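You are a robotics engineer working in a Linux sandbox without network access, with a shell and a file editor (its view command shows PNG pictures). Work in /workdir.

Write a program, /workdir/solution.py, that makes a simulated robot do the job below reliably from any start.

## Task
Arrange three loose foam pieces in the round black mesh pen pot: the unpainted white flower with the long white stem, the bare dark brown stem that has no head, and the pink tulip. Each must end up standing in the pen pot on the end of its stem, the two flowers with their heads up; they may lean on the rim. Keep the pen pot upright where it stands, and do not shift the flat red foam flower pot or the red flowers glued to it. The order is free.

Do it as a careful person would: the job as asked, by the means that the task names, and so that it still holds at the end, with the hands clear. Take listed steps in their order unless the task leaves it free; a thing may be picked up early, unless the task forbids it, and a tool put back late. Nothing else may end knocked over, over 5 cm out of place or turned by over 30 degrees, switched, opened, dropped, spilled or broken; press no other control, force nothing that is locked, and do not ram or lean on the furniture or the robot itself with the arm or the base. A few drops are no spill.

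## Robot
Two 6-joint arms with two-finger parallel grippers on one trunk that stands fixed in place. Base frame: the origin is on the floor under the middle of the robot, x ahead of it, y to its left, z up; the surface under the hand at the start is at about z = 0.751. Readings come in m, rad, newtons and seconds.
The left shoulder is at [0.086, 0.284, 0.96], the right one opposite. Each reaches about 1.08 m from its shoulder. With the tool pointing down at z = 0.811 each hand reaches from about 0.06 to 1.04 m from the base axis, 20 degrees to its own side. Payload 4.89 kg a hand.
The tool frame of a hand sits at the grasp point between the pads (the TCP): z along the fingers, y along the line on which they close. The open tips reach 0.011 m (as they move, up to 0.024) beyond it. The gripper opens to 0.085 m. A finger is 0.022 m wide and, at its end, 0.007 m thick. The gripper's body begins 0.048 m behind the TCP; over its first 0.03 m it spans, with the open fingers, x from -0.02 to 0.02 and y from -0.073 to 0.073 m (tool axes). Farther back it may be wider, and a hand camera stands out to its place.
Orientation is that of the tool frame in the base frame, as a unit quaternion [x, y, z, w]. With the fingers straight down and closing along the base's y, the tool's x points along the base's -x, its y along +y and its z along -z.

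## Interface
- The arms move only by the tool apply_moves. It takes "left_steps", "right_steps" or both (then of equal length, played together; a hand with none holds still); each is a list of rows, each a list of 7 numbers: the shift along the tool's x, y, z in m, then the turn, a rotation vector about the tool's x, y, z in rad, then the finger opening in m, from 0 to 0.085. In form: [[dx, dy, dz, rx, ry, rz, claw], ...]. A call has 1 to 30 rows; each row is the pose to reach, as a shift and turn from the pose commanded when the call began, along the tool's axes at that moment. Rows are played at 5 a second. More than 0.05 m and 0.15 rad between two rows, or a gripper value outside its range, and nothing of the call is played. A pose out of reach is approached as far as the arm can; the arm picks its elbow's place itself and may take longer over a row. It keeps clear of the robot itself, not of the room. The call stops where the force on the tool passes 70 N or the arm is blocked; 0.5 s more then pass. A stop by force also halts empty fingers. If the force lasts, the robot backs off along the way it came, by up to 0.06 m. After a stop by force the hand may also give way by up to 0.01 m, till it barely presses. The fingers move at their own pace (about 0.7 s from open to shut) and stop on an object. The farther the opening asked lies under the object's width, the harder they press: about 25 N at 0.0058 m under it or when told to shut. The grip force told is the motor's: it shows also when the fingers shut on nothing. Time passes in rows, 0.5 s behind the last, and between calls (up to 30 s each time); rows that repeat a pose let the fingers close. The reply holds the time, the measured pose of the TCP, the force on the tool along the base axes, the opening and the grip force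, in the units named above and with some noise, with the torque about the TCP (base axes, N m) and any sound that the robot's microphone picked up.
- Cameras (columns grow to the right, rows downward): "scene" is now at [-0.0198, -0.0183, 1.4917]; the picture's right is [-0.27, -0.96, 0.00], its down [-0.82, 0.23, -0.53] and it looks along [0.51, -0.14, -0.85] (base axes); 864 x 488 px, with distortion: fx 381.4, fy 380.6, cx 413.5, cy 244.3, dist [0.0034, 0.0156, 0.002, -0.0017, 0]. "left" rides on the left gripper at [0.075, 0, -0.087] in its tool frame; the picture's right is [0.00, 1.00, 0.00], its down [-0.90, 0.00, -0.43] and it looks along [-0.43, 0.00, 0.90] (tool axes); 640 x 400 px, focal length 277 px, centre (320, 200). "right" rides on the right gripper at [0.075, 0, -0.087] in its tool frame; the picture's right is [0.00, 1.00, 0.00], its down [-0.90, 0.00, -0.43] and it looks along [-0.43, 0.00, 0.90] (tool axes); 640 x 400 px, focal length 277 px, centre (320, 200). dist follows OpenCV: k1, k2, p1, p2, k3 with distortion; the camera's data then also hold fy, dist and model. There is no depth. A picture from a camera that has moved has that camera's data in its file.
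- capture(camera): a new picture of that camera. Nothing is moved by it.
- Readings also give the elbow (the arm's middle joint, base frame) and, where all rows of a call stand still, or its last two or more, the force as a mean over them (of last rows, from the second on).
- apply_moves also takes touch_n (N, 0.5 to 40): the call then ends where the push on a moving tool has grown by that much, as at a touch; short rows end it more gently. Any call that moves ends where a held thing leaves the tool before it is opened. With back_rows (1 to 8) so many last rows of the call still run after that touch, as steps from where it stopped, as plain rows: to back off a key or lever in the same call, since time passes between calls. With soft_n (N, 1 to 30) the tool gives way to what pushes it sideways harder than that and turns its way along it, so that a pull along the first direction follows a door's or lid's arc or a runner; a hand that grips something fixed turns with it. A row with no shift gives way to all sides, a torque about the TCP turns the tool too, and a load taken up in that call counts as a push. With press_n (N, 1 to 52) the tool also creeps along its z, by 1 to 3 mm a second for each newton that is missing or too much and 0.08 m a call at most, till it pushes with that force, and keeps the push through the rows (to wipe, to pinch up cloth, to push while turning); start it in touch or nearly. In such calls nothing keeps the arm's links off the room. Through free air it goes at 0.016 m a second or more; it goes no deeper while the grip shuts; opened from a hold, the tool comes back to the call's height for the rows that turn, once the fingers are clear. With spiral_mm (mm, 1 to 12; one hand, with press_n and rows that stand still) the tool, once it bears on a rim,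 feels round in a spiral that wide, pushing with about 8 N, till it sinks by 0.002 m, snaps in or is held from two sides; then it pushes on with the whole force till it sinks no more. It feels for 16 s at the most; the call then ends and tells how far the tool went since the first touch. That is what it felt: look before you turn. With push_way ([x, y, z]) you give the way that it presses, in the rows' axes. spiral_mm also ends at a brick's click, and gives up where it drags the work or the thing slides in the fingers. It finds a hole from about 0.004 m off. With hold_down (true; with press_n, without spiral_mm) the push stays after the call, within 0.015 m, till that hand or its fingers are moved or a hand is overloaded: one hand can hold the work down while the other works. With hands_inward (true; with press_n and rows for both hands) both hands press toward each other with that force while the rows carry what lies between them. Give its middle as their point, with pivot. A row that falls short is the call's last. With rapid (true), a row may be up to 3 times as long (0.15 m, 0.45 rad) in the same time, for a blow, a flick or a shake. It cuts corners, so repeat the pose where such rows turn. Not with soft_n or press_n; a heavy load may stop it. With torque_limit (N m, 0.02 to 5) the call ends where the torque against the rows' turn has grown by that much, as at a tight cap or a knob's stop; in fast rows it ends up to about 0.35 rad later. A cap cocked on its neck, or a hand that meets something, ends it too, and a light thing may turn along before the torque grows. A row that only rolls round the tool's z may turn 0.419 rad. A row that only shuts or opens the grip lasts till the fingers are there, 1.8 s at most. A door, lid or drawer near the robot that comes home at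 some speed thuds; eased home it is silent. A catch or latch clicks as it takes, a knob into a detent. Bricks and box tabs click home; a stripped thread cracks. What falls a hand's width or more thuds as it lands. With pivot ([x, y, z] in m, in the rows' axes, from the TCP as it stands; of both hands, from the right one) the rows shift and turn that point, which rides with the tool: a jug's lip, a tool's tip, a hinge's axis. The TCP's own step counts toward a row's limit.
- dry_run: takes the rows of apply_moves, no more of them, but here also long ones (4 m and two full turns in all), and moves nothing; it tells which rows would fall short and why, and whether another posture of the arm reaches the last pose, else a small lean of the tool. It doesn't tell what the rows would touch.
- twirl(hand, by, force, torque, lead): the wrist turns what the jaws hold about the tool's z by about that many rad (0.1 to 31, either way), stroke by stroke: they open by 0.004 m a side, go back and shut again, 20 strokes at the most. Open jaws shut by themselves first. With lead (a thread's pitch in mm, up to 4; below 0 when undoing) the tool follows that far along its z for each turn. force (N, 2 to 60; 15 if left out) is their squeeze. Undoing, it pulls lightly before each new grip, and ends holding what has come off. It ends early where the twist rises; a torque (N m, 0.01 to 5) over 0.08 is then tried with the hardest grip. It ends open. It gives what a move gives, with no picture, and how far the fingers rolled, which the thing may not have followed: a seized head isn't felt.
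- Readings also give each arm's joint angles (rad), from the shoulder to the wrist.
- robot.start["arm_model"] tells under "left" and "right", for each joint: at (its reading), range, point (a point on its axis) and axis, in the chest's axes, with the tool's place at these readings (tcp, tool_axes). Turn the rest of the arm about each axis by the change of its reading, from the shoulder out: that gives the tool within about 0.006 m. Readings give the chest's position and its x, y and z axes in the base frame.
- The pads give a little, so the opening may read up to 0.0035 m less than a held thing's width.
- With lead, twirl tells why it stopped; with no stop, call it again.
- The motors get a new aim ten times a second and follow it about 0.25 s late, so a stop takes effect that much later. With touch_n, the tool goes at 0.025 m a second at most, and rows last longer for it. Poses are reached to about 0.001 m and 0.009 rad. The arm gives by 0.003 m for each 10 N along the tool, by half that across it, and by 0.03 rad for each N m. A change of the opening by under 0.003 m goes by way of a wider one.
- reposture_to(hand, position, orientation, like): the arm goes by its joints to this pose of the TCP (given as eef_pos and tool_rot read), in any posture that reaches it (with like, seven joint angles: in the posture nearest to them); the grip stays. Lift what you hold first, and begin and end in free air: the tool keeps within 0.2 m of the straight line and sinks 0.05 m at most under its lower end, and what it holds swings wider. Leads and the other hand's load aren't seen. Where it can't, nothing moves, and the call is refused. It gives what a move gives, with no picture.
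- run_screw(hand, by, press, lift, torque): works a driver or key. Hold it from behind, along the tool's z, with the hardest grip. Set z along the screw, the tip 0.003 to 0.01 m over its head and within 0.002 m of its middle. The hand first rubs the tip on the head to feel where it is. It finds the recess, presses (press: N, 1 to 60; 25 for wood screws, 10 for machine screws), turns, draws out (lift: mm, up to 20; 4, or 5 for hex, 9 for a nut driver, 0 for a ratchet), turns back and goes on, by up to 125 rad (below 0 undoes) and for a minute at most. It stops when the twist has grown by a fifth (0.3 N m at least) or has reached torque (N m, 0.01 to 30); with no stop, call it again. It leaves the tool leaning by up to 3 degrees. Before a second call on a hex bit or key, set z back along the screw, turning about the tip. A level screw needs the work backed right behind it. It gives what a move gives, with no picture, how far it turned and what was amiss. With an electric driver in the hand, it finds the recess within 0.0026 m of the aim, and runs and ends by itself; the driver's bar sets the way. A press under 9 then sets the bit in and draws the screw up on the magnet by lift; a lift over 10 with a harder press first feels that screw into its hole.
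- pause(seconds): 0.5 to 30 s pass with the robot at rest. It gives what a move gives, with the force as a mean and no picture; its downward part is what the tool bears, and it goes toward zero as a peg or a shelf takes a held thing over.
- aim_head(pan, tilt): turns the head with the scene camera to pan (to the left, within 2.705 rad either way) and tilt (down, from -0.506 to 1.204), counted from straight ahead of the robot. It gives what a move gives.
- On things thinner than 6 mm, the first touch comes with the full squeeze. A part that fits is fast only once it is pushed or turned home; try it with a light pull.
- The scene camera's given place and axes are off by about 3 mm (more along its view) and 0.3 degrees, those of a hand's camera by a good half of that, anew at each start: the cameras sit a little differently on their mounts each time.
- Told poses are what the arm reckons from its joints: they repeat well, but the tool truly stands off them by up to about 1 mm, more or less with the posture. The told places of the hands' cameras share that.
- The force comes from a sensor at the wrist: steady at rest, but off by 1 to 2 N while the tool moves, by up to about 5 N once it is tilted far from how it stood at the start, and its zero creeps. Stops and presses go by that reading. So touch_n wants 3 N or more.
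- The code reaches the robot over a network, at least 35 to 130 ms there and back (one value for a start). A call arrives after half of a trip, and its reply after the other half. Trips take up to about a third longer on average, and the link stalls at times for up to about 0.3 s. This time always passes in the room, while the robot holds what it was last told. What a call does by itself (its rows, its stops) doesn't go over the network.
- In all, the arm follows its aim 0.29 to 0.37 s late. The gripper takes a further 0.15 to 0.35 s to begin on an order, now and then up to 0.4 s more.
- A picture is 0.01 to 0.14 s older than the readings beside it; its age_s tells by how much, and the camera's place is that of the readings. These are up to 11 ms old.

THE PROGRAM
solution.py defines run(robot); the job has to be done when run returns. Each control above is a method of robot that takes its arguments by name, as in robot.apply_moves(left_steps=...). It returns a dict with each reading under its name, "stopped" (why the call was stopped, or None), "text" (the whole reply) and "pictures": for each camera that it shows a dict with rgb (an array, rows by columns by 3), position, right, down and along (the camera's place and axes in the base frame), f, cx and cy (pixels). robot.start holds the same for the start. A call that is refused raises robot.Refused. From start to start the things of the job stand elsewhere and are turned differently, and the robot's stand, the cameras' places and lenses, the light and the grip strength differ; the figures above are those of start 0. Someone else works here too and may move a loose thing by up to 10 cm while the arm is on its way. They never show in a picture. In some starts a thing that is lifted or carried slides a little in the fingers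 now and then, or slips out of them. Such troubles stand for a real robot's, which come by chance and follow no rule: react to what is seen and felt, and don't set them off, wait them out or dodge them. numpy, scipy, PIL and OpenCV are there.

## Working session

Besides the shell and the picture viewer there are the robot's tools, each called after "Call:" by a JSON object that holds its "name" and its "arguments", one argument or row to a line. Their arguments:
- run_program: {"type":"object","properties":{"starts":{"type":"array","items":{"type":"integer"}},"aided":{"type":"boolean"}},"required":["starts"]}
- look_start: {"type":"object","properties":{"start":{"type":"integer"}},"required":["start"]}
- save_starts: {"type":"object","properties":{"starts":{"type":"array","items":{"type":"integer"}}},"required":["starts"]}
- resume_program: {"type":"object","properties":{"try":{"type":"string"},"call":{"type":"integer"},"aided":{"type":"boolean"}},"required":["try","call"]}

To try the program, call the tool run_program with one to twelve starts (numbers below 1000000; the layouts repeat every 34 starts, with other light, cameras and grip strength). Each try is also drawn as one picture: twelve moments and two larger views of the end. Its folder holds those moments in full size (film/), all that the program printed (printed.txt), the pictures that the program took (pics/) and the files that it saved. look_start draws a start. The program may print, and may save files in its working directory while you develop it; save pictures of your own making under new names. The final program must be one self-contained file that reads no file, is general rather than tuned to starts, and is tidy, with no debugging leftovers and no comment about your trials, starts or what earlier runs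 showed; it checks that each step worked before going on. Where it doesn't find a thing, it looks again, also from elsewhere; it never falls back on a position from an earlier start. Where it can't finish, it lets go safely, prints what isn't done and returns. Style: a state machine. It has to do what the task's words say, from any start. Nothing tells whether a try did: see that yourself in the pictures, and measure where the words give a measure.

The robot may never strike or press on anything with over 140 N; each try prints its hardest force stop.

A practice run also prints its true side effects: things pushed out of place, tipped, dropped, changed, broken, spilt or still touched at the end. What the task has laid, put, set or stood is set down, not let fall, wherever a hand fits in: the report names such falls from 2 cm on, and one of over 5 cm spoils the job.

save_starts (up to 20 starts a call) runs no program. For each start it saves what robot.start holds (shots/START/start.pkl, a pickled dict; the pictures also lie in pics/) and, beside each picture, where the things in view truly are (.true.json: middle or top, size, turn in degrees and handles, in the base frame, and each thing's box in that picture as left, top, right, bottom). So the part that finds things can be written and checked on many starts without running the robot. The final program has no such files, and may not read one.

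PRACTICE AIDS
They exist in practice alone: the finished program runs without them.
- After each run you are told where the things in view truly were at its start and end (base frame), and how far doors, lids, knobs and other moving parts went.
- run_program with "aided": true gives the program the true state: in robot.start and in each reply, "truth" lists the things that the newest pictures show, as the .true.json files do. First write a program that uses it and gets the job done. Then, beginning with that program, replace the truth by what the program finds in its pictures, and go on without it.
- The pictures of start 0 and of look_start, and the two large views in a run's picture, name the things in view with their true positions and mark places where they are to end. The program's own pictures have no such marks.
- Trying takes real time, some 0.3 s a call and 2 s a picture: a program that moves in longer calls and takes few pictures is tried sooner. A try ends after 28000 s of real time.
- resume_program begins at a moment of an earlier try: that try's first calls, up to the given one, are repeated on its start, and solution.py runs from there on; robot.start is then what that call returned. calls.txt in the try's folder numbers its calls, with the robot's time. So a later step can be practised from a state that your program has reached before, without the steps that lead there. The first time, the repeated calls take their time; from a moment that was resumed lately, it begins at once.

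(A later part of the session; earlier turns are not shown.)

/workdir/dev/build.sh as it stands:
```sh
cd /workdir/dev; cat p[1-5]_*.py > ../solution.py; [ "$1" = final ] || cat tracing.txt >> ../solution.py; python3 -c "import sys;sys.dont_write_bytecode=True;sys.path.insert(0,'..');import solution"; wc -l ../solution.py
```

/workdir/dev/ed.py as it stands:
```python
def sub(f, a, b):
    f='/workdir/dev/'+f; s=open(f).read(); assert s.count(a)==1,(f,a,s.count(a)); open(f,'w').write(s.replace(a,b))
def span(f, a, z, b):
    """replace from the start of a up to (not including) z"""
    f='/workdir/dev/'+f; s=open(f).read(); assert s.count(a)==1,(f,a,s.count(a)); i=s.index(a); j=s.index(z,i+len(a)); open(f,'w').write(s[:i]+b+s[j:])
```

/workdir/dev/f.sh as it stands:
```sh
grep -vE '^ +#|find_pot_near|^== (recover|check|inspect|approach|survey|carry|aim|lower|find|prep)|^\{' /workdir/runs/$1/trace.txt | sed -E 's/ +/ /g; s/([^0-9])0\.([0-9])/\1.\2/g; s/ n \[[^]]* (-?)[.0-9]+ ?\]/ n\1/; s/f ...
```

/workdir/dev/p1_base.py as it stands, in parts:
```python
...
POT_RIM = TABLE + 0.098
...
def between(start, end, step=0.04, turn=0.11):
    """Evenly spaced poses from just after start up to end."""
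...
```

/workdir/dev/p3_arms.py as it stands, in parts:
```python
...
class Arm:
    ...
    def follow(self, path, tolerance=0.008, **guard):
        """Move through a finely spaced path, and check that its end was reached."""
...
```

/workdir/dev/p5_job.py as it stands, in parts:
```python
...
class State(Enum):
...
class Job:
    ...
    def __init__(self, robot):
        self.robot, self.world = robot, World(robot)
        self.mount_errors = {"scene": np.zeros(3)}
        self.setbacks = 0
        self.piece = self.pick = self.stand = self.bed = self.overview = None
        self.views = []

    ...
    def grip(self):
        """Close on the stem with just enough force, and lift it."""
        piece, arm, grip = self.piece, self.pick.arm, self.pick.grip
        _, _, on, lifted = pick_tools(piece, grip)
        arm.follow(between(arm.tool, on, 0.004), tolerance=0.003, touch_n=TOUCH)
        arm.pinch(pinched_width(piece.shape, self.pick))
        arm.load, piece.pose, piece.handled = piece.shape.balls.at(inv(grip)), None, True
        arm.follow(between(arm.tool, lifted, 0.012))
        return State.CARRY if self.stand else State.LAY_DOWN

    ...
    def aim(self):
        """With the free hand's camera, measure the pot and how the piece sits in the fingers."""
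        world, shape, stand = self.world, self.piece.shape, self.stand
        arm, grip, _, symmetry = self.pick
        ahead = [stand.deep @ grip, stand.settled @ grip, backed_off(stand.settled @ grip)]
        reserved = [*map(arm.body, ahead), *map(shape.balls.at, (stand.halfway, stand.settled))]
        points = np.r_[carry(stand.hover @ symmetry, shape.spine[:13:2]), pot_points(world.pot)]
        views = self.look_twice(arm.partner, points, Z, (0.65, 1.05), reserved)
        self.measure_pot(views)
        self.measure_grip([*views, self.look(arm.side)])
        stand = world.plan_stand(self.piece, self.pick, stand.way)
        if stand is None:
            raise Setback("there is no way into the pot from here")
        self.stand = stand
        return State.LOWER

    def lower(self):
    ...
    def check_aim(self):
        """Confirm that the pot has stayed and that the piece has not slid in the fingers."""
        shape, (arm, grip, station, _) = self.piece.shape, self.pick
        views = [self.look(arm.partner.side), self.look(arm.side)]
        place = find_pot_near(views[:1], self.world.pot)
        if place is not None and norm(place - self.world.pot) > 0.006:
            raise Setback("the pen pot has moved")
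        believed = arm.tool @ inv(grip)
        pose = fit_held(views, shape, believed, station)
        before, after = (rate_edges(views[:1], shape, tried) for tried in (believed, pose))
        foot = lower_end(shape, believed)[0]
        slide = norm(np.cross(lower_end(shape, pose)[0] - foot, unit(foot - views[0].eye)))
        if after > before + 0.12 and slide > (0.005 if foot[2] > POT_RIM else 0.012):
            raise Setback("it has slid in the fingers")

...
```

Call:
{"name": "run_program", "arguments": {
  "starts": [236,237]
}}

```text
start 236: the program ran to its end; ended at 324 s after 122 calls; force stops 0; side effects: none; picture: runs/023_start236/film.png
truly, at the start (base frame, m): unpainted foam flower middle [0.47, -0.291, 0.755], turned 147.0 degrees; pen pot top [0.34, 0.118, 0.754], turned -102.0 degrees; foam stem middle [0.452, 0.435, 0.755], turned 74.0 degrees; foam tulip middle [0.698, -0.046, 0.799], turned 89.0 degrees; foam offcut middle [0.778, 0.307, 0.828], turned 121.0 degrees; foam offcut middle [0.679, 0.301, 0.819], turned 96.0 degrees; foam offcut middle [0.704, 0.278, 0.81], turned 144.0 degrees; foam bar middle [0.731, 0.378, 0.795], turned 29.0 degrees; foam scrap middle [0.74, 0.357, 0.793], turned 102.0 degrees; foam offcut middle [0.692, 0.367, 0.786], turned 65.0 degrees; foam offcut middle [0.78, 0.288, 0.806], turned 101.0 degrees; foam offcut middle [0.792, 0.298, 0.79], turned 55.0 degrees; foam offcut middle [0.722, 0.178, 0.823], turned 94.0 degrees; hot glue stick middle [0.844, 0.381, 0.785], turned 121.0 degrees; foam offcut middle [0.731, 0.172, 0.806], turned 67.0 degrees; candle stub middle [0.881, 0.357, 0.801], turned 90.0 degrees
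truly, at the end (base frame, m): unpainted foam flower middle [0.27, 0.114, 0.893], turned 29.0 degrees; pen pot top [0.341, 0.119, 0.754], turned -103.0 degrees; foam stem middle [0.377, 0.114, 0.846], turned 171.0 degrees; foam tulip middle [0.419, 0.089, 0.896], turned -17.0 degrees
truly, parts that move: wooden box lid turns from 0 (shut) to 100 (open) degrees: -0 at the start, -0 to -0 on the way, -0 at the end
All three pieces stand in the pen pot.

start 237: the program ran to its end; ended at 373 s after 136 calls; force stops 0; side effects: none; picture: runs/023_start237/film.png
truly, at the start (base frame, m): unpainted foam flower middle [0.485, -0.39, 0.755], turned -132.0 degrees; pen pot top [0.446, -0.044, 0.754], turned 126.0 degrees; foam stem middle [0.386, 0.232, 0.755], turned 82.0 degrees; foam tulip middle [0.748, -0.096, 0.799], turned 89.0 degrees; foam offcut middle [0.772, 0.129, 0.823], turned 94.0 degrees; foam offcut middle [0.728, 0.133, 0.789], turned 3.0 degrees; foam offcut middle [0.781, 0.122, 0.806], turned 67.0 degrees; foam offcut middle [0.729, 0.251, 0.819], turned 96.0 degrees; foam offcut middle [0.754, 0.229, 0.81], turned 144.0 degrees; foam offcut middle [0.828, 0.257, 0.828], turned 121.0 degrees; foam offcut middle [0.83, 0.238, 0.806], turned 101.0 degrees; foam leaf middle [0.847, 0.067, 0.785], turned 126.0 degrees; foam leaf middle [0.856, 0.16, 0.786], turned 177.0 degrees; foam flower middle [0.885, -0.016, 0.791], turned 90.0 degrees; foam offcut middle [0.742, 0.317, 0.786], turned 65.0 degrees; foam scrap middle [0.789, 0.307, 0.793], turned 102.0 degrees
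truly, at the end (base frame, m): unpainted foam flower middle [0.402, -0.102, 0.897], turned 67.0 degrees; pen pot top [0.446, -0.044, 0.754], turned 126.0 degrees; foam stem middle [0.415, -0.064, 0.847], turned -154.0 degrees; foam tulip middle [0.52, -0.004, 0.892], turned 27.0 degrees
truly, parts that move: wooden box lid turns from 0 (shut) to 100 (open) degrees: -0 at the start, -0 to -0 on the way, -0 at the end
APPROACH (brown stem): it has been moved
All three pieces stand in the pen pot.
```

Call:
{"name": "run_program", "arguments": {
  "starts": [204,205,207,208,209,210,211,213,214,216,217,218]
}}

```text
start 204: the program ran to its end; ended at 344 s after 123 calls; force stops 0; side effects: none; picture: runs/024_start204/film.png
truly, at the start (base frame, m): unpainted foam flower middle [0.502, -0.309, 0.755], turned -6.0 degrees; pen pot top [0.359, 0.1, 0.754], turned 79.0 degrees; foam stem middle [0.439, 0.358, 0.755], turned 1.0 degrees; foam tulip middle [0.698, 0.004, 0.799], turned 89.0 degrees; foam offcut middle [0.722, 0.228, 0.823], turned 94.0 degrees; foam offcut middle [0.679, 0.351, 0.819], turned 96.0 degrees; foam offcut middle [0.678, 0.233, 0.789], turned 2.0 degrees; foam flower middle [0.811, -0.124, 0.791], turned 90.0 degrees; foam offcut middle [0.704, 0.328, 0.81], turned 144.0 degrees; foam offcut middle [0.731, 0.222, 0.806], turned 67.0 degrees; foam flower middle [0.809, -0.046, 0.791], turned 90.0 degrees; foam flower middle [0.854, -0.163, 0.791], turned 90.0 degrees; foam offcut middle [0.778, 0.357, 0.828], turned 121.0 degrees; foam flower middle [0.806, 0.033, 0.791], turned 90.0 degrees; foam offcut middle [0.78, 0.338, 0.806], turned 101.0 degrees; foam offcut middle [0.692, 0.417, 0.786], turned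 65.0 degrees
truly, at the end (base frame, m): unpainted foam flower middle [0.312, 0.047, 0.895], turned 42.0 degrees; pen pot top [0.359, 0.1, 0.754], turned 79.0 degrees; foam stem middle [0.386, 0.125, 0.847], turned 34.0 degrees; foam tulip middle [0.433, 0.143, 0.891], turned 34.0 degrees
truly, parts that move: wooden box lid turns from 0 (shut) to 100 (open) degrees: -0 at the start, -0 to -0 on the way, -0 at the end
All three pieces stand in the pen pot.

start 205: the program ran to its end; ended at 345 s after 125 calls; force stops 0; side effects: none; picture: runs/024_start205/film.png
truly, at the start (base frame, m): unpainted foam flower middle [0.398, -0.238, 0.755], turned -136.0 degrees; pen pot top [0.414, 0.008, 0.754], turned 103.0 degrees; foam stem middle [0.37, 0.2, 0.755], turned -16.0 degrees; foam tulip middle [0.698, 0.004, 0.799], turned 89.0 degrees; foam offcut middle [0.722, 0.228, 0.823], turned 94.0 degrees; foam offcut middle [0.678, 0.233, 0.789], turned 2.0 degrees; foam offcut middle [0.731, 0.222, 0.806], turned 67.0 degrees; foam offcut middle [0.679, 0.351, 0.819], turned 96.0 degrees; foam offcut middle [0.704, 0.328, 0.81], turned 144.0 degrees; foam offcut middle [0.778, 0.357, 0.828], turned 121.0 degrees; foam offcut middle [0.78, 0.338, 0.806], turned 101.0 degrees; foam flower middle [0.835, 0.084, 0.791], turned 90.0 degrees; wooden box lid middle [0.7, -0.426, 0.819], turned to -0.0 degrees (shut 0.0, open 100.0); foam leaf middle [0.797, 0.167, 0.785], turned 126.0 degrees; foam leaf middle [0.806, 0.26, 0.786], turned 177.0 degrees; foam flower middle [0.806, 0.033, 0.791], turned 90.0 degrees
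truly, at the end (base frame, m): unpainted foam flower middle [0.338, -0.002, 0.892], turned 7.0 degrees; pen pot top [0.411, 0.006, 0.754], turned 102.0 degrees; foam stem middle [0.38, 0.027, 0.849], turned 165.0 degrees; foam tulip middle [0.496, -0.012, 0.891], turned -6.0 degrees
truly, parts that move: wooden box lid turns from 0 (shut) to 100 (open) degrees: -0 at the start, -0 to -0 on the way, -0 at the end
All three pieces stand in the pen pot.

start 207: the program ran to its end; ended at 341 s after 123 calls; force stops 0; side effects: none; picture: runs/024_start207/film.png
truly, at the start (base frame, m): unpainted foam flower middle [0.44, -0.326, 0.755], turned -146.0 degrees; pen pot top [0.445, 0.111, 0.754], turned 177.0 degrees; foam stem middle [0.439, 0.489, 0.755], turned -134.0 degrees; foam tulip middle [0.748, 0.004, 0.799], turned 89.0 degrees; foam offcut middle [0.729, 0.351, 0.819], turned 96.0 degrees; foam offcut middle [0.754, 0.328, 0.81], turned 144.0 degrees; foam offcut middle [0.742, 0.417, 0.786], turned 65.0 degrees; foam offcut middle [0.772, 0.228, 0.823], turned 94.0 degrees; foam offcut middle [0.828, 0.357, 0.828], turned 121.0 degrees; foam offcut middle [0.728, 0.233, 0.789], turned 2.0 degrees; foam bar middle [0.781, 0.428, 0.795], turned 29.0 degrees; foam scrap middle [0.79, 0.407, 0.793], turned 102.0 degrees; foam offcut middle [0.781, 0.222, 0.806], turned 67.0 degrees; foam offcut middle [0.83, 0.338, 0.806], turned 101.0 degrees; foam offcut middle [0.842, 0.348, 0.79], turned 55.0 degrees; foam leaf middle [0.856, 0.26, 0.786], turned 177.0 degrees
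truly, at the end (base frame, m): unpainted foam flower middle [0.374, 0.128, 0.891], turned -2.0 degrees; pen pot top [0.445, 0.111, 0.754], turned 177.0 degrees; foam stem middle [0.481, 0.114, 0.846], turned -179.0 degrees; foam tulip middle [0.529, 0.096, 0.895], turned -11.0 degrees
truly, parts that move: wooden box lid turns from 0 (shut) to 100 (open) degrees: -0 at the start, -0 to -0 on the way, -0 at the end
All three pieces stand in the pen pot.

start 208: the program ran to its end; ended at 340 s after 123 calls; force stops 0; side effects: none; picture: runs/024_start208/film.png
truly, at the start (base frame, m): unpainted foam flower middle [0.414, -0.244, 0.755], turned 6.0 degrees; pen pot top [0.457, 0.089, 0.754], turned -15.0 degrees; foam stem middle [0.472, 0.295, 0.755], turned 43.0 degrees; foam tulip middle [0.748, -0.046, 0.799], turned 89.0 degrees; foam offcut middle [0.729, 0.301, 0.819], turned 96.0 degrees; foam offcut middle [0.754, 0.278, 0.81], turned 144.0 degrees; foam offcut middle [0.728, 0.183, 0.789], turned 2.0 degrees; foam offcut middle [0.772, 0.178, 0.823], turned 94.0 degrees; foam offcut middle [0.742, 0.367, 0.786], turned 65.0 degrees; foam offcut middle [0.781, 0.172, 0.806], turned 67.0 degrees; foam offcut middle [0.828, 0.307, 0.828], turned 121.0 degrees; foam bar middle [0.781, 0.378, 0.795], turned 29.0 degrees; foam scrap middle [0.79, 0.357, 0.793], turned 102.0 degrees; foam offcut middle [0.83, 0.288, 0.806], turned 101.0 degrees; pen pot middle [0.457, 0.089, 0.799], turned -15.0 degrees; foam offcut middle [0.842, 0.298, 0.79], turned 55.0 degrees
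truly, at the end (base frame, m): unpainted foam flower middle [0.387, 0.072, 0.896], turned 21.0 degrees; pen pot top [0.457, 0.089, 0.754], turned -15.0 degrees; foam stem middle [0.493, 0.095, 0.846], turned -179.0 degrees; foam tulip middle [0.542, 0.083, 0.891], turned -1.0 degrees
truly, parts that move: wooden box lid turns from 0 (shut) to 100 (open) degrees: -0 at the start, -0 to -0 on the way, -0 at the end
All three pieces stand in the pen pot.

start 209: the program ran to its end; ended at 337 s after 121 calls; force stops 0; side effects: none; picture: runs/024_start209/film.png
truly, at the start (base frame, m): unpainted foam flower middle [0.422, -0.194, 0.755], turned -140.0 degrees; pen pot top [0.509, 0.066, 0.754], turned 89.0 degrees; foam stem middle [0.439, 0.183, 0.755], turned -162.0 degrees; foam tulip middle [0.698, -0.046, 0.799], turned 89.0 degrees; foam flower middle [0.811, -0.174, 0.791], turned 90.0 degrees; foam flower middle [0.809, -0.096, 0.791], turned 90.0 degrees; foam offcut middle [0.679, 0.301, 0.819], turned 96.0 degrees; foam flower middle [0.854, -0.213, 0.791], turned 90.0 degrees; foam flower middle [0.806, -0.017, 0.791], turned 90.0 degrees; foam offcut middle [0.704, 0.278, 0.81], turned 144.0 degrees; foam offcut middle [0.722, 0.178, 0.823], turned 94.0 degrees; pen pot middle [0.509, 0.066, 0.799], turned 89.0 degrees; foam offcut middle [0.678, 0.183, 0.789], turned 2.0 degrees; wooden box lid middle [0.7, -0.476, 0.819], turned to -0.0 degrees (shut 0.0, open 100.0); foam offcut middle [0.731, 0.172, 0.806], turned 67.0 degrees; foam offcut middle [0.692, 0.367, 0.786], turned 65.0 degrees
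truly, at the end (base frame, m): unpainted foam flower middle [0.44, 0.048, 0.895], turned 0.0 degrees; pen pot top [0.508, 0.065, 0.754], turned 89.0 degrees; foam stem middle [0.542, 0.078, 0.849], turned -177.0 degrees; foam tulip middle [0.575, 0.034, 0.901], turned -74.0 degrees
truly, parts that move: wooden box lid turns from 0 (shut) to 100 (open) degrees: -0 at the start, -0 to -0 on the way, -0 at the end
All three pieces stand in the pen pot.

start 210: the program ran to its end; ended at 568 s after 179 calls; force stops 0; side effects: none; picture: runs/024_start210/film.png
truly, at the start (base frame, m): unpainted foam flower middle [0.34, -0.177, 0.755], turned 5.0 degrees; pen pot top [0.425, 0.083, 0.754], turned 152.0 degrees; foam stem middle [0.446, 0.183, 0.755], turned 7.0 degrees; foam tulip middle [0.698, -0.046, 0.799], turned 89.0 degrees; foam offcut middle [0.679, 0.301, 0.819], turned 96.0 degrees; foam offcut middle [0.778, 0.307, 0.828], turned 121.0 degrees; foam offcut middle [0.704, 0.279, 0.81], turned 144.0 degrees; foam bar middle [0.731, 0.378, 0.795], turned 29.0 degrees; foam scrap middle [0.739, 0.357, 0.793], turned 102.0 degrees; foam offcut middle [0.692, 0.367, 0.786], turned 65.0 degrees; foam offcut middle [0.78, 0.288, 0.806], turned 101.0 degrees; foam flower middle [0.811, -0.173, 0.791], turned 90.0 degrees; wooden box lid middle [0.7, -0.476, 0.819], turned to -0.0 degrees (shut 0.0, open 100.0); foam flower middle [0.855, -0.213, 0.791], turned 90.0 degrees; foam offcut middle [0.792, 0.298, 0.79], turned 55.0 degrees; foam offcut middle [0.722, 0.179, 0.823], turned 94.0 degrees
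truly, at the end (base frame, m): unpainted foam flower middle [0.367, 0.033, 0.899], turned 27.0 degrees; pen pot top [0.425, 0.083, 0.754], turned 152.0 degrees; foam stem middle [0.46, 0.093, 0.846], turned -167.0 degrees; foam tulip middle [0.509, 0.082, 0.895], turned 0.0 degrees
truly, parts that move: wooden box lid turns from 0 (shut) to 100 (open) degrees: -0 at the start, -0 to -0 on the way, -0 at the end
APPROACH (brown stem): it has been moved
CARRY (brown stem): it slipped out of the fingers
VERIFY (brown stem): it is not seen standing in the pot
AIM (brown stem): it has swivelled in the fingers
All three pieces stand in the pen pot.

start 211: the program ran to its end; ended at 400 s after 136 calls; force stops 0; side effects: none; picture: runs/024_start211/film.png
truly, at the start (base frame, m): unpainted foam flower middle [0.342, -0.352, 0.755], turned -174.0 degrees; pen pot top [0.282, 0.074, 0.754], turned -160.0 degrees; foam stem middle [0.297, 0.34, 0.755], turned -68.0 degrees; foam tulip middle [0.648, -0.046, 0.799], turned 89.0 degrees; foam offcut middle [0.672, 0.178, 0.823], turned 94.0 degrees; foam offcut middle [0.681, 0.172, 0.806], turned 67.0 degrees; foam offcut middle [0.728, 0.307, 0.828], turned 121.0 degrees; foam offcut middle [0.654, 0.278, 0.81], turned 144.0 degrees; foam offcut middle [0.629, 0.301, 0.819], turned 96.0 degrees; foam offcut middle [0.73, 0.288, 0.806], turned 101.0 degrees; foam offcut middle [0.628, 0.183, 0.789], turned 2.0 degrees; foam leaf middle [0.756, 0.21, 0.786], turned 177.0 degrees; foam offcut middle [0.742, 0.298, 0.79], turned 55.0 degrees; unpainted foam leaf middle [0.81, 0.198, 0.8], turned 15.0 degrees; foam leaf middle [0.747, 0.117, 0.785], turned 126.0 degrees; foam scrap middle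 [0.69, 0.357, 0.793], turned 102.0 degrees
truly, at the end (base frame, m): unpainted foam flower middle [0.214, 0.106, 0.891], turned -21.0 degrees; pen pot top [0.282, 0.074, 0.754], turned -160.0 degrees; foam stem middle [0.251, 0.093, 0.847], turned 144.0 degrees; foam tulip middle [0.364, 0.074, 0.896], turned -19.0 degrees
truly, parts that move: wooden box lid turns from 0 (shut) to 100 (open) degrees: -0 at the start, -0 to -0 on the way, -0 at the end
APPROACH (brown stem): it has been moved
All three pieces stand in the pen pot.

start 213: the program ran to its end; ended at 340 s after 124 calls; force stops 0; side effects: none; picture: runs/024_start213/film.png
truly, at the start (base frame, m): unpainted foam flower middle [0.405, -0.207, 0.755], turned -15.0 degrees; foam stem middle [0.429, 0.213, 0.755], turned 58.0 degrees; foam tulip middle [0.648, -0.096, 0.799], turned 89.0 degrees; foam offcut middle [0.629, 0.251, 0.819], turned 96.0 degrees; foam offcut middle [0.654, 0.229, 0.81], turned 144.0 degrees; foam offcut middle [0.672, 0.129, 0.823], turned 94.0 degrees; foam flower middle [0.761, -0.223, 0.791], turned 90.0 degrees; foam offcut middle [0.628, 0.133, 0.789], turned 3.0 degrees; foam flower middle [0.805, -0.263, 0.791], turned 90.0 degrees; foam offcut middle [0.681, 0.122, 0.806], turned 67.0 degrees; foam offcut middle [0.728, 0.257, 0.828], turned 121.0 degrees; foam flower middle [0.759, -0.145, 0.791], turned 90.0 degrees; foam offcut middle [0.642, 0.317, 0.786], turned 65.0 degrees; wooden box lid middle [0.65, -0.526, 0.819], turned to -0.0 degrees (shut 0.0, open 100.0); foam offcut middle [0.73, 0.238, 0.806], turned 101.0 degrees; foam bar middle [0.681, 0.328, 0.795], turned 29.0 degrees
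truly, at the end (base frame, m): unpainted foam flower middle [0.299, -0.024, 0.895], turned 51.0 degrees; pen pot top [0.345, 0.031, 0.754], turned -85.0 degrees; foam stem middle [0.375, 0.052, 0.847], turned 24.0 degrees; foam tulip middle [0.426, 0.061, 0.891], turned 20.0 degrees
truly, parts that move: wooden box lid turns from 0 (shut) to 100 (open) degrees: -0 at the start, -0 to -0 on the way, -0 at the end
All three pieces stand in the pen pot.

start 214: the program ran to its end; ended at 329 s after 122 calls; force stops 0; side effects: none; picture: runs/024_start214/film.png
truly, at the start (base frame, m): unpainted foam flower middle [0.441, -0.34, 0.755], turned -179.0 degrees; pen pot top [0.529, 0.068, 0.754], turned 62.0 degrees; foam stem middle [0.379, 0.302, 0.755], turned 54.0 degrees; foam tulip middle [0.698, -0.046, 0.799], turned 89.0 degrees; foam offcut middle [0.778, 0.307, 0.828], turned 121.0 degrees; foam offcut middle [0.679, 0.301, 0.819], turned 96.0 degrees; foam offcut middle [0.704, 0.278, 0.81], turned 144.0 degrees; foam offcut middle [0.722, 0.178, 0.823], turned 94.0 degrees; foam offcut middle [0.78, 0.288, 0.806], turned 101.0 degrees; foam offcut middle [0.731, 0.172, 0.806], turned 67.0 degrees; foam offcut middle [0.792, 0.298, 0.79], turned 55.0 degrees; foam scrap middle [0.74, 0.357, 0.793], turned 102.0 degrees; foam bar middle [0.731, 0.378, 0.795], turned 29.0 degrees; foam offcut middle [0.678, 0.183, 0.789], turned 2.0 degrees; foam offcut middle [0.692, 0.367, 0.786], turned 65.0 degrees; foam leaf middle [0.806, 0.21, 0.786], turned 177.0 degrees
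truly, at the end (base frame, m): unpainted foam flower middle [0.459, 0.088, 0.891], turned -5.0 degrees; pen pot top [0.528, 0.068, 0.754], turned 61.0 degrees; foam stem middle [0.493, 0.074, 0.847], turned 172.0 degrees; foam tulip middle [0.612, 0.051, 0.894], turned -7.0 degrees
truly, parts that move: wooden box lid turns from 0 (shut) to 100 (open) degrees: -0 at the start, -0 to -0 on the way, -0 at the end
All three pieces stand in the pen pot.

start 216: the program ran to its end; ended at 366 s after 144 calls; force stops 0; side effects: none; picture: runs/024_start216/film.png
truly, at the start (base frame, m): unpainted foam flower middle [0.391, -0.361, 0.755], turned -150.0 degrees; pen pot top [0.328, 0.091, 0.754], turned -124.0 degrees; foam stem middle [0.429, 0.168, 0.755], turned -98.0 degrees; foam tulip middle [0.698, -0.096, 0.799], turned 89.0 degrees; foam offcut middle [0.679, 0.251, 0.819], turned 96.0 degrees; foam offcut middle [0.722, 0.129, 0.823], turned 94.0 degrees; foam offcut middle [0.704, 0.229, 0.81], turned 144.0 degrees; foam offcut middle [0.678, 0.133, 0.789], turned 3.0 degrees; foam flower middle [0.811, -0.223, 0.791], turned 90.0 degrees; foam offcut middle [0.731, 0.122, 0.806], turned 67.0 degrees; foam flower middle [0.855, -0.263, 0.791], turned 90.0 degrees; foam offcut middle [0.778, 0.257, 0.828], turned 121.0 degrees; wooden box lid middle [0.7, -0.526, 0.819], turned to -0.0 degrees (shut 0.0, open 100.0); foam flower middle [0.809, -0.145, 0.791], turned 90.0 degrees; foam offcut middle [0.78, 0.238, 0.806], turned 101.0 degrees; foam offcut middle [0.692, 0.317, 0.786], turned 65.0 degrees
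truly, at the end (base frame, m): unpainted foam flower middle [0.257, 0.099, 0.898], turned 9.0 degrees; pen pot top [0.328, 0.091, 0.754], turned -124.0 degrees; foam stem middle [0.364, 0.085, 0.846], turned 162.0 degrees; foam tulip middle [0.407, 0.058, 0.891], turned -19.0 degrees
truly, parts that move: wooden box lid turns from 0 (shut) to 100 (open) degrees: -0 at the start, -0 to -0 on the way, -0 at the end
LOWER (white flower): the pen pot has moved
LOWER (white flower): the pen pot has moved
All three pieces stand in the pen pot.

start 217: the program ran to its end; ended at 438 s after 157 calls; force stops 0; side effects: none; picture: runs/024_start217/film.png
truly, at the start (base frame, m): unpainted foam flower middle [0.41, -0.352, 0.755], turned -19.0 degrees; foam stem middle [0.351, 0.261, 0.755], turned -118.0 degrees; foam tulip middle [0.648, -0.096, 0.799], turned 89.0 degrees; foam offcut middle [0.672, 0.128, 0.823], turned 94.0 degrees; foam offcut middle [0.628, 0.133, 0.789], turned 2.0 degrees; foam offcut middle [0.629, 0.251, 0.819], turned 96.0 degrees; foam offcut middle [0.681, 0.122, 0.806], turned 67.0 degrees; foam offcut middle [0.654, 0.228, 0.81], turned 144.0 degrees; foam offcut middle [0.728, 0.257, 0.828], turned 121.0 degrees; foam offcut middle [0.73, 0.238, 0.806], turned 101.0 degrees; foam leaf middle [0.747, 0.067, 0.785], turned 126.0 degrees; foam leaf middle [0.756, 0.16, 0.786], turned 177.0 degrees; foam flower middle [0.785, -0.016, 0.791], turned 90.0 degrees; foam offcut middle [0.642, 0.317, 0.786], turned 65.0 degrees; foam scrap middle [0.69, 0.307, 0.793], turned 102.0 degrees; foam offcut middle [0.742, 0.248, 0.79], turned 55.0 degrees
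truly, at the end (base frame, m): unpainted foam flower middle [0.246, -0.034, 0.893], turned 13.0 degrees; pen pot top [0.311, -0.005, 0.754], turned -92.0 degrees; foam stem middle [0.345, 0.009, 0.847], turned -167.0 degrees; foam tulip middle [0.396, 0.009, 0.891], turned 13.0 degrees
truly, parts that move: wooden box lid turns from 0 (shut) to 100 (open) degrees: -0 at the start, -0 to -0 on the way, -0 at the end
APPROACH (brown stem): it has been moved
LOWER (white flower): it has slid in the fingers
LOWER (white flower): it has slid in the fingers
All three pieces stand in the pen pot.

start 218: the program ran to its end; ended at 406 s after 142 calls; force stops 0; side effects: none; picture: runs/024_start218/film.png
truly, at the start (base frame, m): unpainted foam flower middle [0.462, -0.352, 0.755], turned 158.0 degrees; foam stem middle [0.382, 0.452, 0.755], turned 106.0 degrees; foam tulip middle [0.748, -0.046, 0.799], turned 89.0 degrees; foam offcut middle [0.729, 0.301, 0.819], turned 96.0 degrees; foam offcut middle [0.754, 0.278, 0.81], turned 144.0 degrees; foam offcut middle [0.742, 0.367, 0.786], turned 65.0 degrees; foam bar middle [0.781, 0.378, 0.795], turned 29.0 degrees; foam offcut middle [0.828, 0.307, 0.828], turned 121.0 degrees; foam scrap middle [0.79, 0.357, 0.793], turned 102.0 degrees; foam offcut middle [0.772, 0.178, 0.823], turned 94.0 degrees; foam offcut middle [0.728, 0.183, 0.789], turned 2.0 degrees; foam offcut middle [0.83, 0.288, 0.806], turned 101.0 degrees; foam offcut middle [0.781, 0.172, 0.806], turned 67.0 degrees; foam offcut middle [0.842, 0.298, 0.79], turned 55.0 degrees; foam flower middle [0.861, -0.174, 0.791], turned 90.0 degrees; foam flower middle [0.859, -0.096, 0.791], turned 90.0 degrees
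truly, at the end (base frame, m): unpainted foam flower middle [0.338, 0.184, 0.89], turned -8.0 degrees; pen pot top [0.408, 0.161, 0.754], turned 176.0 degrees; foam stem middle [0.372, 0.168, 0.847], turned 169.0 degrees; foam tulip middle [0.489, 0.136, 0.895], turned -16.0 degrees
truly, parts that move: wooden box lid turns from 0 (shut) to 100 (open) degrees: -0 at the start, -0 to -0 on the way, -0 at the end
APPROACH (brown stem): it has been moved
All three pieces stand in the pen pot.
```

```bash
cd /workdir/dev; export OMP_NUM_THREADS=1; for s in 216 217; do echo == $s; grep -E "find_pot_near|fit_held.*white|!!" ../runs/024_start$s/trace.txt | sed -E 's/ +/ /g' | tail -21 | cut -c1-92; done
```

```text
== 216
 find_pot_near [68, 70] [0.327 0.092 0.75 ] [0.431 0.51 ] 
 find_pot_near [73] [0.328 0.092 0.75 ] [0.523] 
 find_pot_near [76] [0.328 0.092 0.75 ] [0.523] 
 find_pot_near [82, 84] [0.328 0.091 0.75 ] [0.459 0.489] 
 find_pot_near [88] [0.324 0.093 0.75 ] [0.341] 
 find_pot_near [105, 107] [0.327 0.092 0.75 ] [0.451 0.194] 
 fit_held [105, 107, 108] white flower foot moved [5.1 1.3 0.7] gain 0.60>0.75 at [0.303 0.0
 find_pot_near [110] [0.334 0.091 0.75 ] [0.256] 
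!! LOWER (white flower): the pen pot has moved
 find_pot_near [115, 117] [0.326 0.09 0.75 ] [0.404 0.25 ] 
 fit_held [115, 117, 118] white flower foot moved [-0.1 -1.2 2. ] gain 0.86>0.88 at [0.302 0
 find_pot_near [120] [0.334 0.091 0.75 ] [0.274] 
!! LOWER (white flower): the pen pot has moved
 find_pot_near [125, 127] [0.327 0.092 0.75 ] [0.408 0.244] 
 fit_held [125, 127, 128] white flower foot moved [ 0.2 0.3 -2.7] gain 0.82>0.86 at [0.302 0
 find_pot_near [130] [0.328 0.09 0.75 ] [0.256] 
 fit_held [130, 131] white flower foot moved [2.4 2.1 1.5] gain 0.75>0.79 at [0.295 0.071 1.
 find_pot_near [133] [0.328 0.089 0.75 ] [0.237] 
 fit_held [133, 134] white flower foot moved [ 2.4 2.1 -1.9] gain 0.72>0.77 at [0.295 0.073 
 find_pot_near [139, 141] [0.33 0.092 0.75 ] [0.186 0.369] 
!! All three pieces stand in the pen pot.
== 217
 find_pot_near [88] [ 0.312 -0.006 0.75 ] [0.364] 
 find_pot_near [94, 96] [ 0.311 -0.005 0.75 ] [0.495 0.47 ] 
 find_pot_near [100] [0.308 0.002 0.75 ] [0.42] 
 find_pot_near [117, 119] [ 0.311 -0.006 0.75 ] [0.364 0.363] 
 fit_held [117, 119, 120] white flower foot moved [ 7.4 2.8 -2. ] gain 0.37>0.65 at [0.294 0
 find_pot_near [122] [ 0.312 -0.005 0.75 ] [0.373] 
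 fit_held [122, 123] white flower foot moved [-0.4 -0.4 -7.7] gain 0.65>0.77 at [ 0.306 -0.0
!! LOWER (white flower): it has slid in the fingers
 find_pot_near [127, 129] [ 0.312 -0.006 0.75 ] [0.423 0.301] 
 fit_held [127, 129, 130] white flower foot moved [ 1.7 -0.9 0.8] gain 0.68>0.75 at [ 0.297 
 find_pot_near [132] [ 0.313 -0.004 0.75 ] [0.35] 
 fit_held [132, 133] white flower foot moved [ -1.4 0.8 -11.6] gain 0.61>0.79 at [ 0.306 -0.
!! LOWER (white flower): it has slid in the fingers
 find_pot_near [137, 139] [ 0.311 -0.007 0.75 ] [0.395 0.266] 
 fit_held [137, 139, 140] white flower foot moved [-1.5 2.4 0.7] gain 0.75>0.77 at [ 0.301 -
 find_pot_near [142] [ 0.313 -0.004 0.75 ] [0.326] 
 fit_held [142, 143] white flower foot moved [ -0.6 -2. -10.4] gain 0.68>0.76 at [ 0.303 -0.
 find_pot_near [145] [ 0.313 -0.004 0.75 ] [0.31] 
 fit_held [145, 146] white flower foot moved [ 0.4 -1.7 -3.3] gain 0.66>0.70 at [ 0.301 -0.0
 find_pot_near [151, 153] [ 0.311 -0.007 0.75 ] [0.427 0.377] 
!! All three pieces stand in the pen pot.
```

```bash
cd /workdir/dev; export OMP_NUM_THREADS=1; cat > e.py <<'E'
from ed import *
sub('p5_job.py','''        self.setbacks = 0
''','''        self.setbacks = self.aims = 0
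''')
sub('p5_job.py','''        arm.follow(between(arm.tool, lifted, 0.012))
        return State.CARRY if''','''        self.aims = 0
        arm.follow(between(arm.tool, lifted, 0.012))
        return State.CARRY if''')
sub('p5_job.py','''        self.stand = stand
        return State.LOWER''','''        self.stand = stand
        self.aims += 1
        return State.LOWER''')
sub('p5_job.py','''        """Confirm that the pot has stayed and that the piece has not slid in the fingers."""
        shape, (arm, grip, station, _) = self.piece.shape, self.pick
''','''        """Confirm that the pot has stayed and that the piece has not slid in the fingers.

        The oftener both were measured from two sides, the more this one look has to show.
        """
        shape, (arm, grip, station, _), slack = self.piece.shape, self.pick, (1 + self.aims) / 2
''')
sub('p5_job.py','norm(place - self.world.pot) > 0.006:','norm(place - self.world.pot) > 0.006 * slack:')
sub('p5_job.py','slide > (0.005 if foot[2] > POT_RIM else 0.012):','slide > (0.005 if foot[2] > POT_RIM else 0.012) * slack:')
E
python3 e.py; bash build.sh; bash f.sh 024_start210 | head -34 | cut -c1-130; grep -B3 "slipped" ../runs/024_start210/trace.txt | cut -c1-100
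```

```text
1740 ../solution.py
 lying [10] pink tulip .58 at [ .7 -.049 .793] ax [-1. .03 .05] n [[.33, .79, .59, .43]] 6.6s
 lying [10] white flower .78 at [ .337 -.18 .755] ax [-.08 1. -0. ] n [[.95, .67, .96, .95]] 6.3s
 lying [10] brown stem .63 at [.445 .179 .755] ax [1. .07 0. ] n [[.61, .69, .59, .54]] 5.1s
 lying [12, 14] brown stem .70 at [.444 .178 .755] ax [1. .06 0. ] n [[.73, .7, .56, .53], [.87, .78, .69, .66]] 4.9s
 at [.443 .178 .755] ax [1. .06 0. ] n [.68 .56 .68 .63]
 at [.443 .178 .755] ax [1. .06 0. ] n [.68 .56 .68 .63]
 plan right tilt .60 A0 st .06 score 26.0 way 16 lean at [.462 .089 .848]
!! APPROACH (brown stem): it has been moved
 lying [24] pink tulip .59 at [ .696 -.048 .795] ax [-1. .03 .04] n [[.45, .81, .59, .43]] 2.3s
 lying [24] white flower .78 at [ .337 -.18 .755] ax [-.08 1. -0. ] n [[.95, .67, .96, .95]] 1.7s
 lying [24] brown stem .69 at [.401 .233 .755] ax [ 1. .07 -0. ] n [[.65, .73, .6, .57]] 1.5s
 lying [26, 28] brown stem .66 at [.402 .23 .755] ax [1. .09 0. ] n [[.46, .76, .58, .55], [.52, .83, .67, .64]] 4.7s
 at [.402 .23 .755] ax [1. .09 0. ] n [.6 .76 .64 .56]
 at [.402 .23 .755] ax [1. .09 0. ] n [.29 .76 .62 .51]
 plan right tilt .60 A0 st .06 score 26.0 way 18 lean at [.46 .096 .848]
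== grip t=114.2 cpu=52
!! CARRY (brown stem): it slipped out of the fingers
== verify t=134.7 cpu=52
 standing [44, 46] brown stem .31 at [.483 .077 .841] ax [.66 .11 .75] n [[nan, .83, .13, .0], [nan, .0, .1, .0]] foot [-14. -18. 
 standing [49, 51] brown stem .24 at [.458 .103 .848] ax [.47 .35 .81] n- [[nan, .55, .12, .0], [nan, .21, .09, .02]] foot [-20. -
 standing [54, 56] brown stem .19 at [.451 .124 .848] ax [.38 .46 .8 ] n [[nan, .67, .03, .0], [nan, .59, .31, .13]] foot [-16. -9
!! VERIFY (brown stem): it is not seen standing in the pot
 lying [58] pink tulip .58 at [ .699 -.048 .793] ax [-1. .02 .04] n [[.31, .81, .58, .4]] 2.2s
 lying [58] white flower .78 at [ .337 -.18 .755] ax [-.08 1. 0. ] n [[.95, .67, .96, .95]] 1.6s
 lying [58] brown stem .61 at [.493 .25 .755] ax [ .3 -.95 0. ] n [[.66, .55, .68, .62]] 17.2s
 lying [60, 62] brown stem .68 at [.493 .247 .755] ax [ .3 -.95 0. ] n [[.83, .79, .74, .68], [.73, .41, .53, .48]] 12.0s
 at [.493 .248 .755] ax [ .3 -.95 -0. ] n [.78 .77 .51 .43]
 at [.493 .248 .755] ax [ .3 -.95 -0. ] n [.76 nan .63 .57]
 plan left tilt .60 A0 st -.06 score 26.4 way 16 lean at [.464 .091 .848]
== grip t=259.4 cpu=133
 fit_held [77, 79, 80] brown stem foot moved [ 16.8 -57.3 8.8] gain .55>.95 at [.441 .064 .994] ax [-.03 -.36 -.93] n- [[nan, .92,
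 plan left tilt .95 A0 st -.06 score 26.5 way 9 lean at [.464 .088 .848]
!! AIM (brown stem): it has swivelled in the fingers
 fit_held [84, 86, 87] brown stem foot moved [-.4 .3 -2.3] gain .90>.89 at [.427 .087 .991] ax [-.12 -.03 -.99] n- [[nan, .93, .88
      #39 r 12 [0.4649, 0.2456, 0.9097] o 0.0152 14.9 F [0.4, -0.3, 1.4] q [0.726, 1.025, 0.0, 0.614
== carry t=124.8 cpu=52
      #40 r 21 [0.4596, 0.1057, 1.0285] o 0.0107 0.1 F [-0.2, -0.3, 2.9] q [0.429, 0.36, 0.0, 1.606,
!! CARRY (brown stem): it slipped out of the fingers
```

View /workdir/runs/024_start210/film.png

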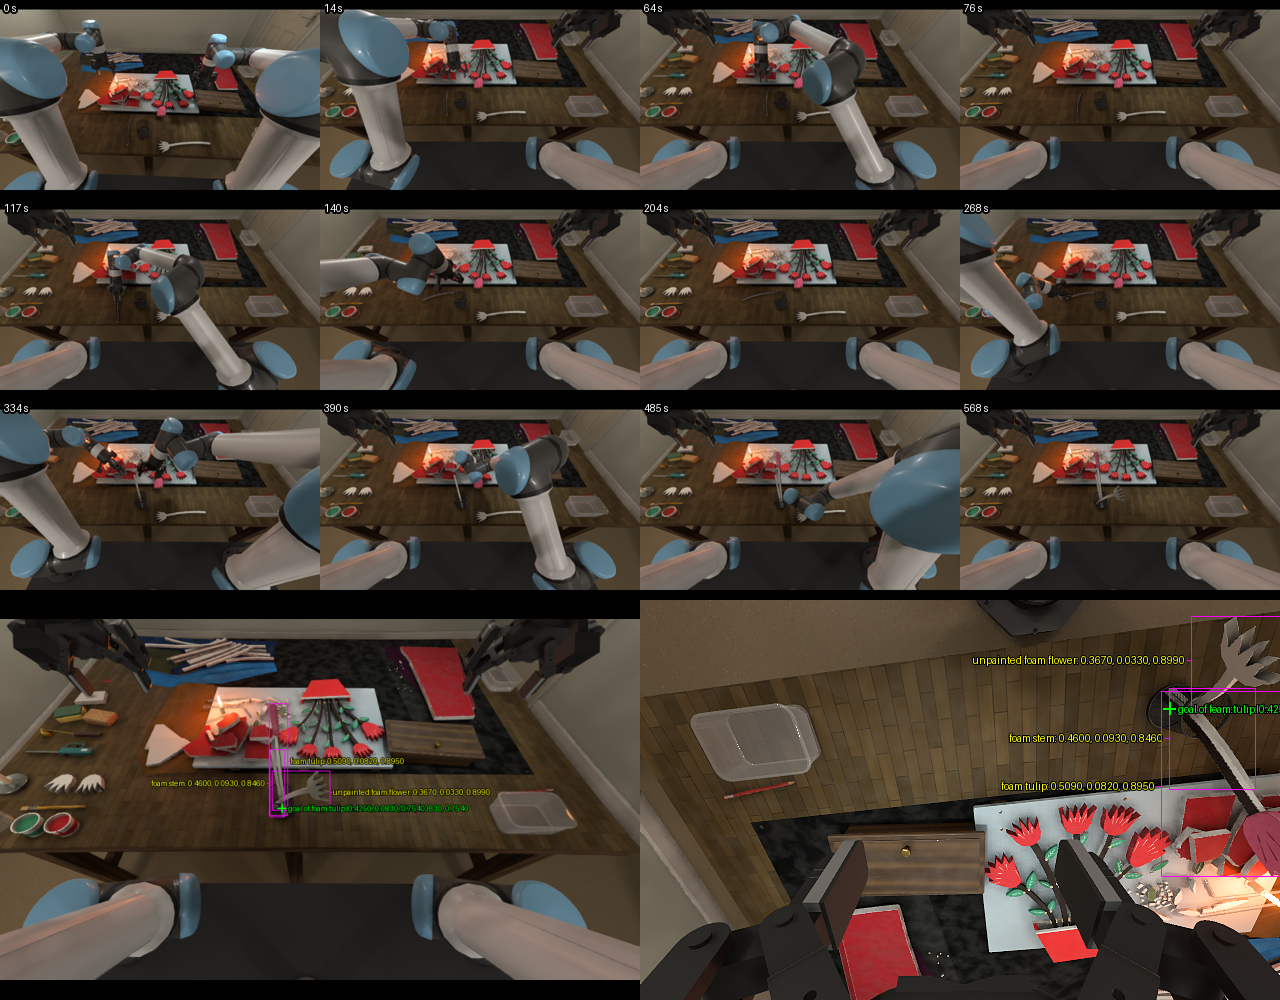

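Call:
{"name": "run_program", "arguments": {
  "starts": [220,221]
}}

```text
start 220: the program ran to its end; ended at 285 s after 91 calls; force stops 0; side effects: pink flower is still touched; picture: runs/025_start220/film.png
truly, at the start (base frame, m): unpainted foam flower middle [0.375, -0.004, 0.756], turned -88.0 degrees; pen pot top [0.448, 0.129, 0.754], turned -86.0 degrees; foam stem middle [0.363, 0.484, 0.755], turned -108.0 degrees; foam tulip middle [0.648, 0.004, 0.799], turned 89.0 degrees; foam offcut middle [0.629, 0.351, 0.819], turned 96.0 degrees; foam flower middle [0.756, 0.033, 0.791], turned 90.0 degrees; foam flower middle [0.759, -0.046, 0.791], turned 90.0 degrees; foam bar middle [0.681, 0.428, 0.795], turned 29.0 degrees; foam offcut middle [0.642, 0.417, 0.786], turned 65.0 degrees; foam offcut middle [0.728, 0.357, 0.828], turned 121.0 degrees; foam offcut middle [0.654, 0.328, 0.81], turned 144.0 degrees; foam scrap middle [0.69, 0.407, 0.793], turned 102.0 degrees; pen pot middle [0.448, 0.129, 0.799], turned -86.0 degrees; foam flower middle [0.761, -0.124, 0.791], turned 90.0 degrees; foam flower middle [0.785, 0.084, 0.791], turned 90.0 degrees; foam offcut middle [0.73, 0.338, 0.806], turned 101.0 degrees
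truly, at the end (base frame, m): unpainted foam flower middle [0.375, -0.004, 0.756], turned -88.0 degrees; pen pot top [0.448, 0.129, 0.754], turned -86.0 degrees; foam stem middle [0.484, 0.131, 0.846], turned -177.0 degrees; foam tulip middle [0.405, -0.346, 1.213], turned -88.0 degrees
truly, parts that move: wooden box lid turns from 0 (shut) to 100 (open) degrees: -0 at the start, -0 to -0 on the way, -0 at the end
APPROACH (brown stem): it has been moved
AIM (pink tulip): there is no way into the pot from here
CARRY (pink tulip): there is no way into the pot with this grip
LAY_DOWN (pink tulip): the right arm has no clear way
LAY_DOWN (pink tulip): the right arm has no clear way
LAY_DOWN (pink tulip): the right arm has no clear way
LAY_DOWN (pink tulip): the right arm has no clear way
LAY_DOWN (pink tulip): the right arm has no clear way
LAY_DOWN (pink tulip): the right arm has no clear way
LAY_DOWN (pink tulip): the right arm has no clear way
LAY_DOWN (pink tulip): the right arm has no clear way
LAY_DOWN (pink tulip): the right arm has no clear way
LAY_DOWN (pink tulip): the right arm has no clear way
LAY_DOWN (pink tulip): the right arm has no clear way
LAY_DOWN (pink tulip): the right arm has no clear way
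LAY_DOWN (pink tulip): the right arm has no clear way
LAY_DOWN (pink tulip): the right arm has no clear way
LAY_DOWN (pink tulip): the right arm has no clear way
LAY_DOWN (pink tulip): the right arm has no clear way
LAY_DOWN (pink tulip): the right arm has no clear way
LAY_DOWN (pink tulip): the right arm has no clear way
LAY_DOWN (pink tulip): the right arm has no clear way
LAY_DOWN (pink tulip): the right arm has no clear way
LAY_DOWN (pink tulip): the right arm has no clear way
LAY_DOWN (pink tulip): the right arm has no clear way
LAY_DOWN (pink tulip): the right arm has no clear way
LAY_DOWN (pink tulip): the right arm has no clear way
LAY_DOWN (pink tulip): the right arm has no clear way
FINISH: the right arm has no clear way
Not done. Not seen standing in the pen pot: pink tulip, white flower.

start 221: the program ran to its end; ended at 341 s after 122 calls; force stops 0; side effects: none; picture: runs/025_start221/film.png
truly, at the start (base frame, m): unpainted foam flower middle [0.401, -0.227, 0.755], turned 0.0 degrees; foam stem middle [0.427, 0.275, 0.756], turned -6.0 degrees; foam tulip middle [0.648, 0.004, 0.799], turned 89.0 degrees; wooden box lid middle [0.65, -0.426, 0.819], turned to -0.0 degrees (shut 0.0, open 100.0); foam offcut middle [0.728, 0.357, 0.828], turned 121.0 degrees; foam flower middle [0.805, -0.163, 0.791], turned 90.0 degrees; foam offcut middle [0.672, 0.229, 0.823], turned 94.0 degrees; wooden box middle [0.65, -0.426, 0.781], turned 85.0 degrees; foam offcut middle [0.654, 0.329, 0.81], turned 144.0 degrees; foam offcut middle [0.629, 0.351, 0.819], turned 96.0 degrees; foam offcut middle [0.73, 0.338, 0.806], turned 101.0 degrees; foam offcut middle [0.681, 0.222, 0.806], turned 67.0 degrees; foam flower middle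 [0.761, -0.123, 0.791], turned 90.0 degrees; foam offcut middle [0.742, 0.348, 0.79], turned 55.0 degrees; foam offcut middle [0.628, 0.233, 0.789], turned 3.0 degrees; foam leaf middle [0.756, 0.26, 0.786], turned 177.0 degrees
truly, at the end (base frame, m): unpainted foam flower middle [0.353, 0.104, 0.897], turned -10.0 degrees; pen pot top [0.4, 0.056, 0.754], turned 165.0 degrees; foam stem middle [0.437, 0.061, 0.846], turned 0.0 degrees; foam tulip middle [0.486, 0.049, 0.891], turned 0.0 degrees
truly, parts that move: wooden box lid turns from 0 (shut) to 100 (open) degrees: -0 at the start, -0 to -0 on the way, -0 at the end
All three pieces stand in the pen pot.
```

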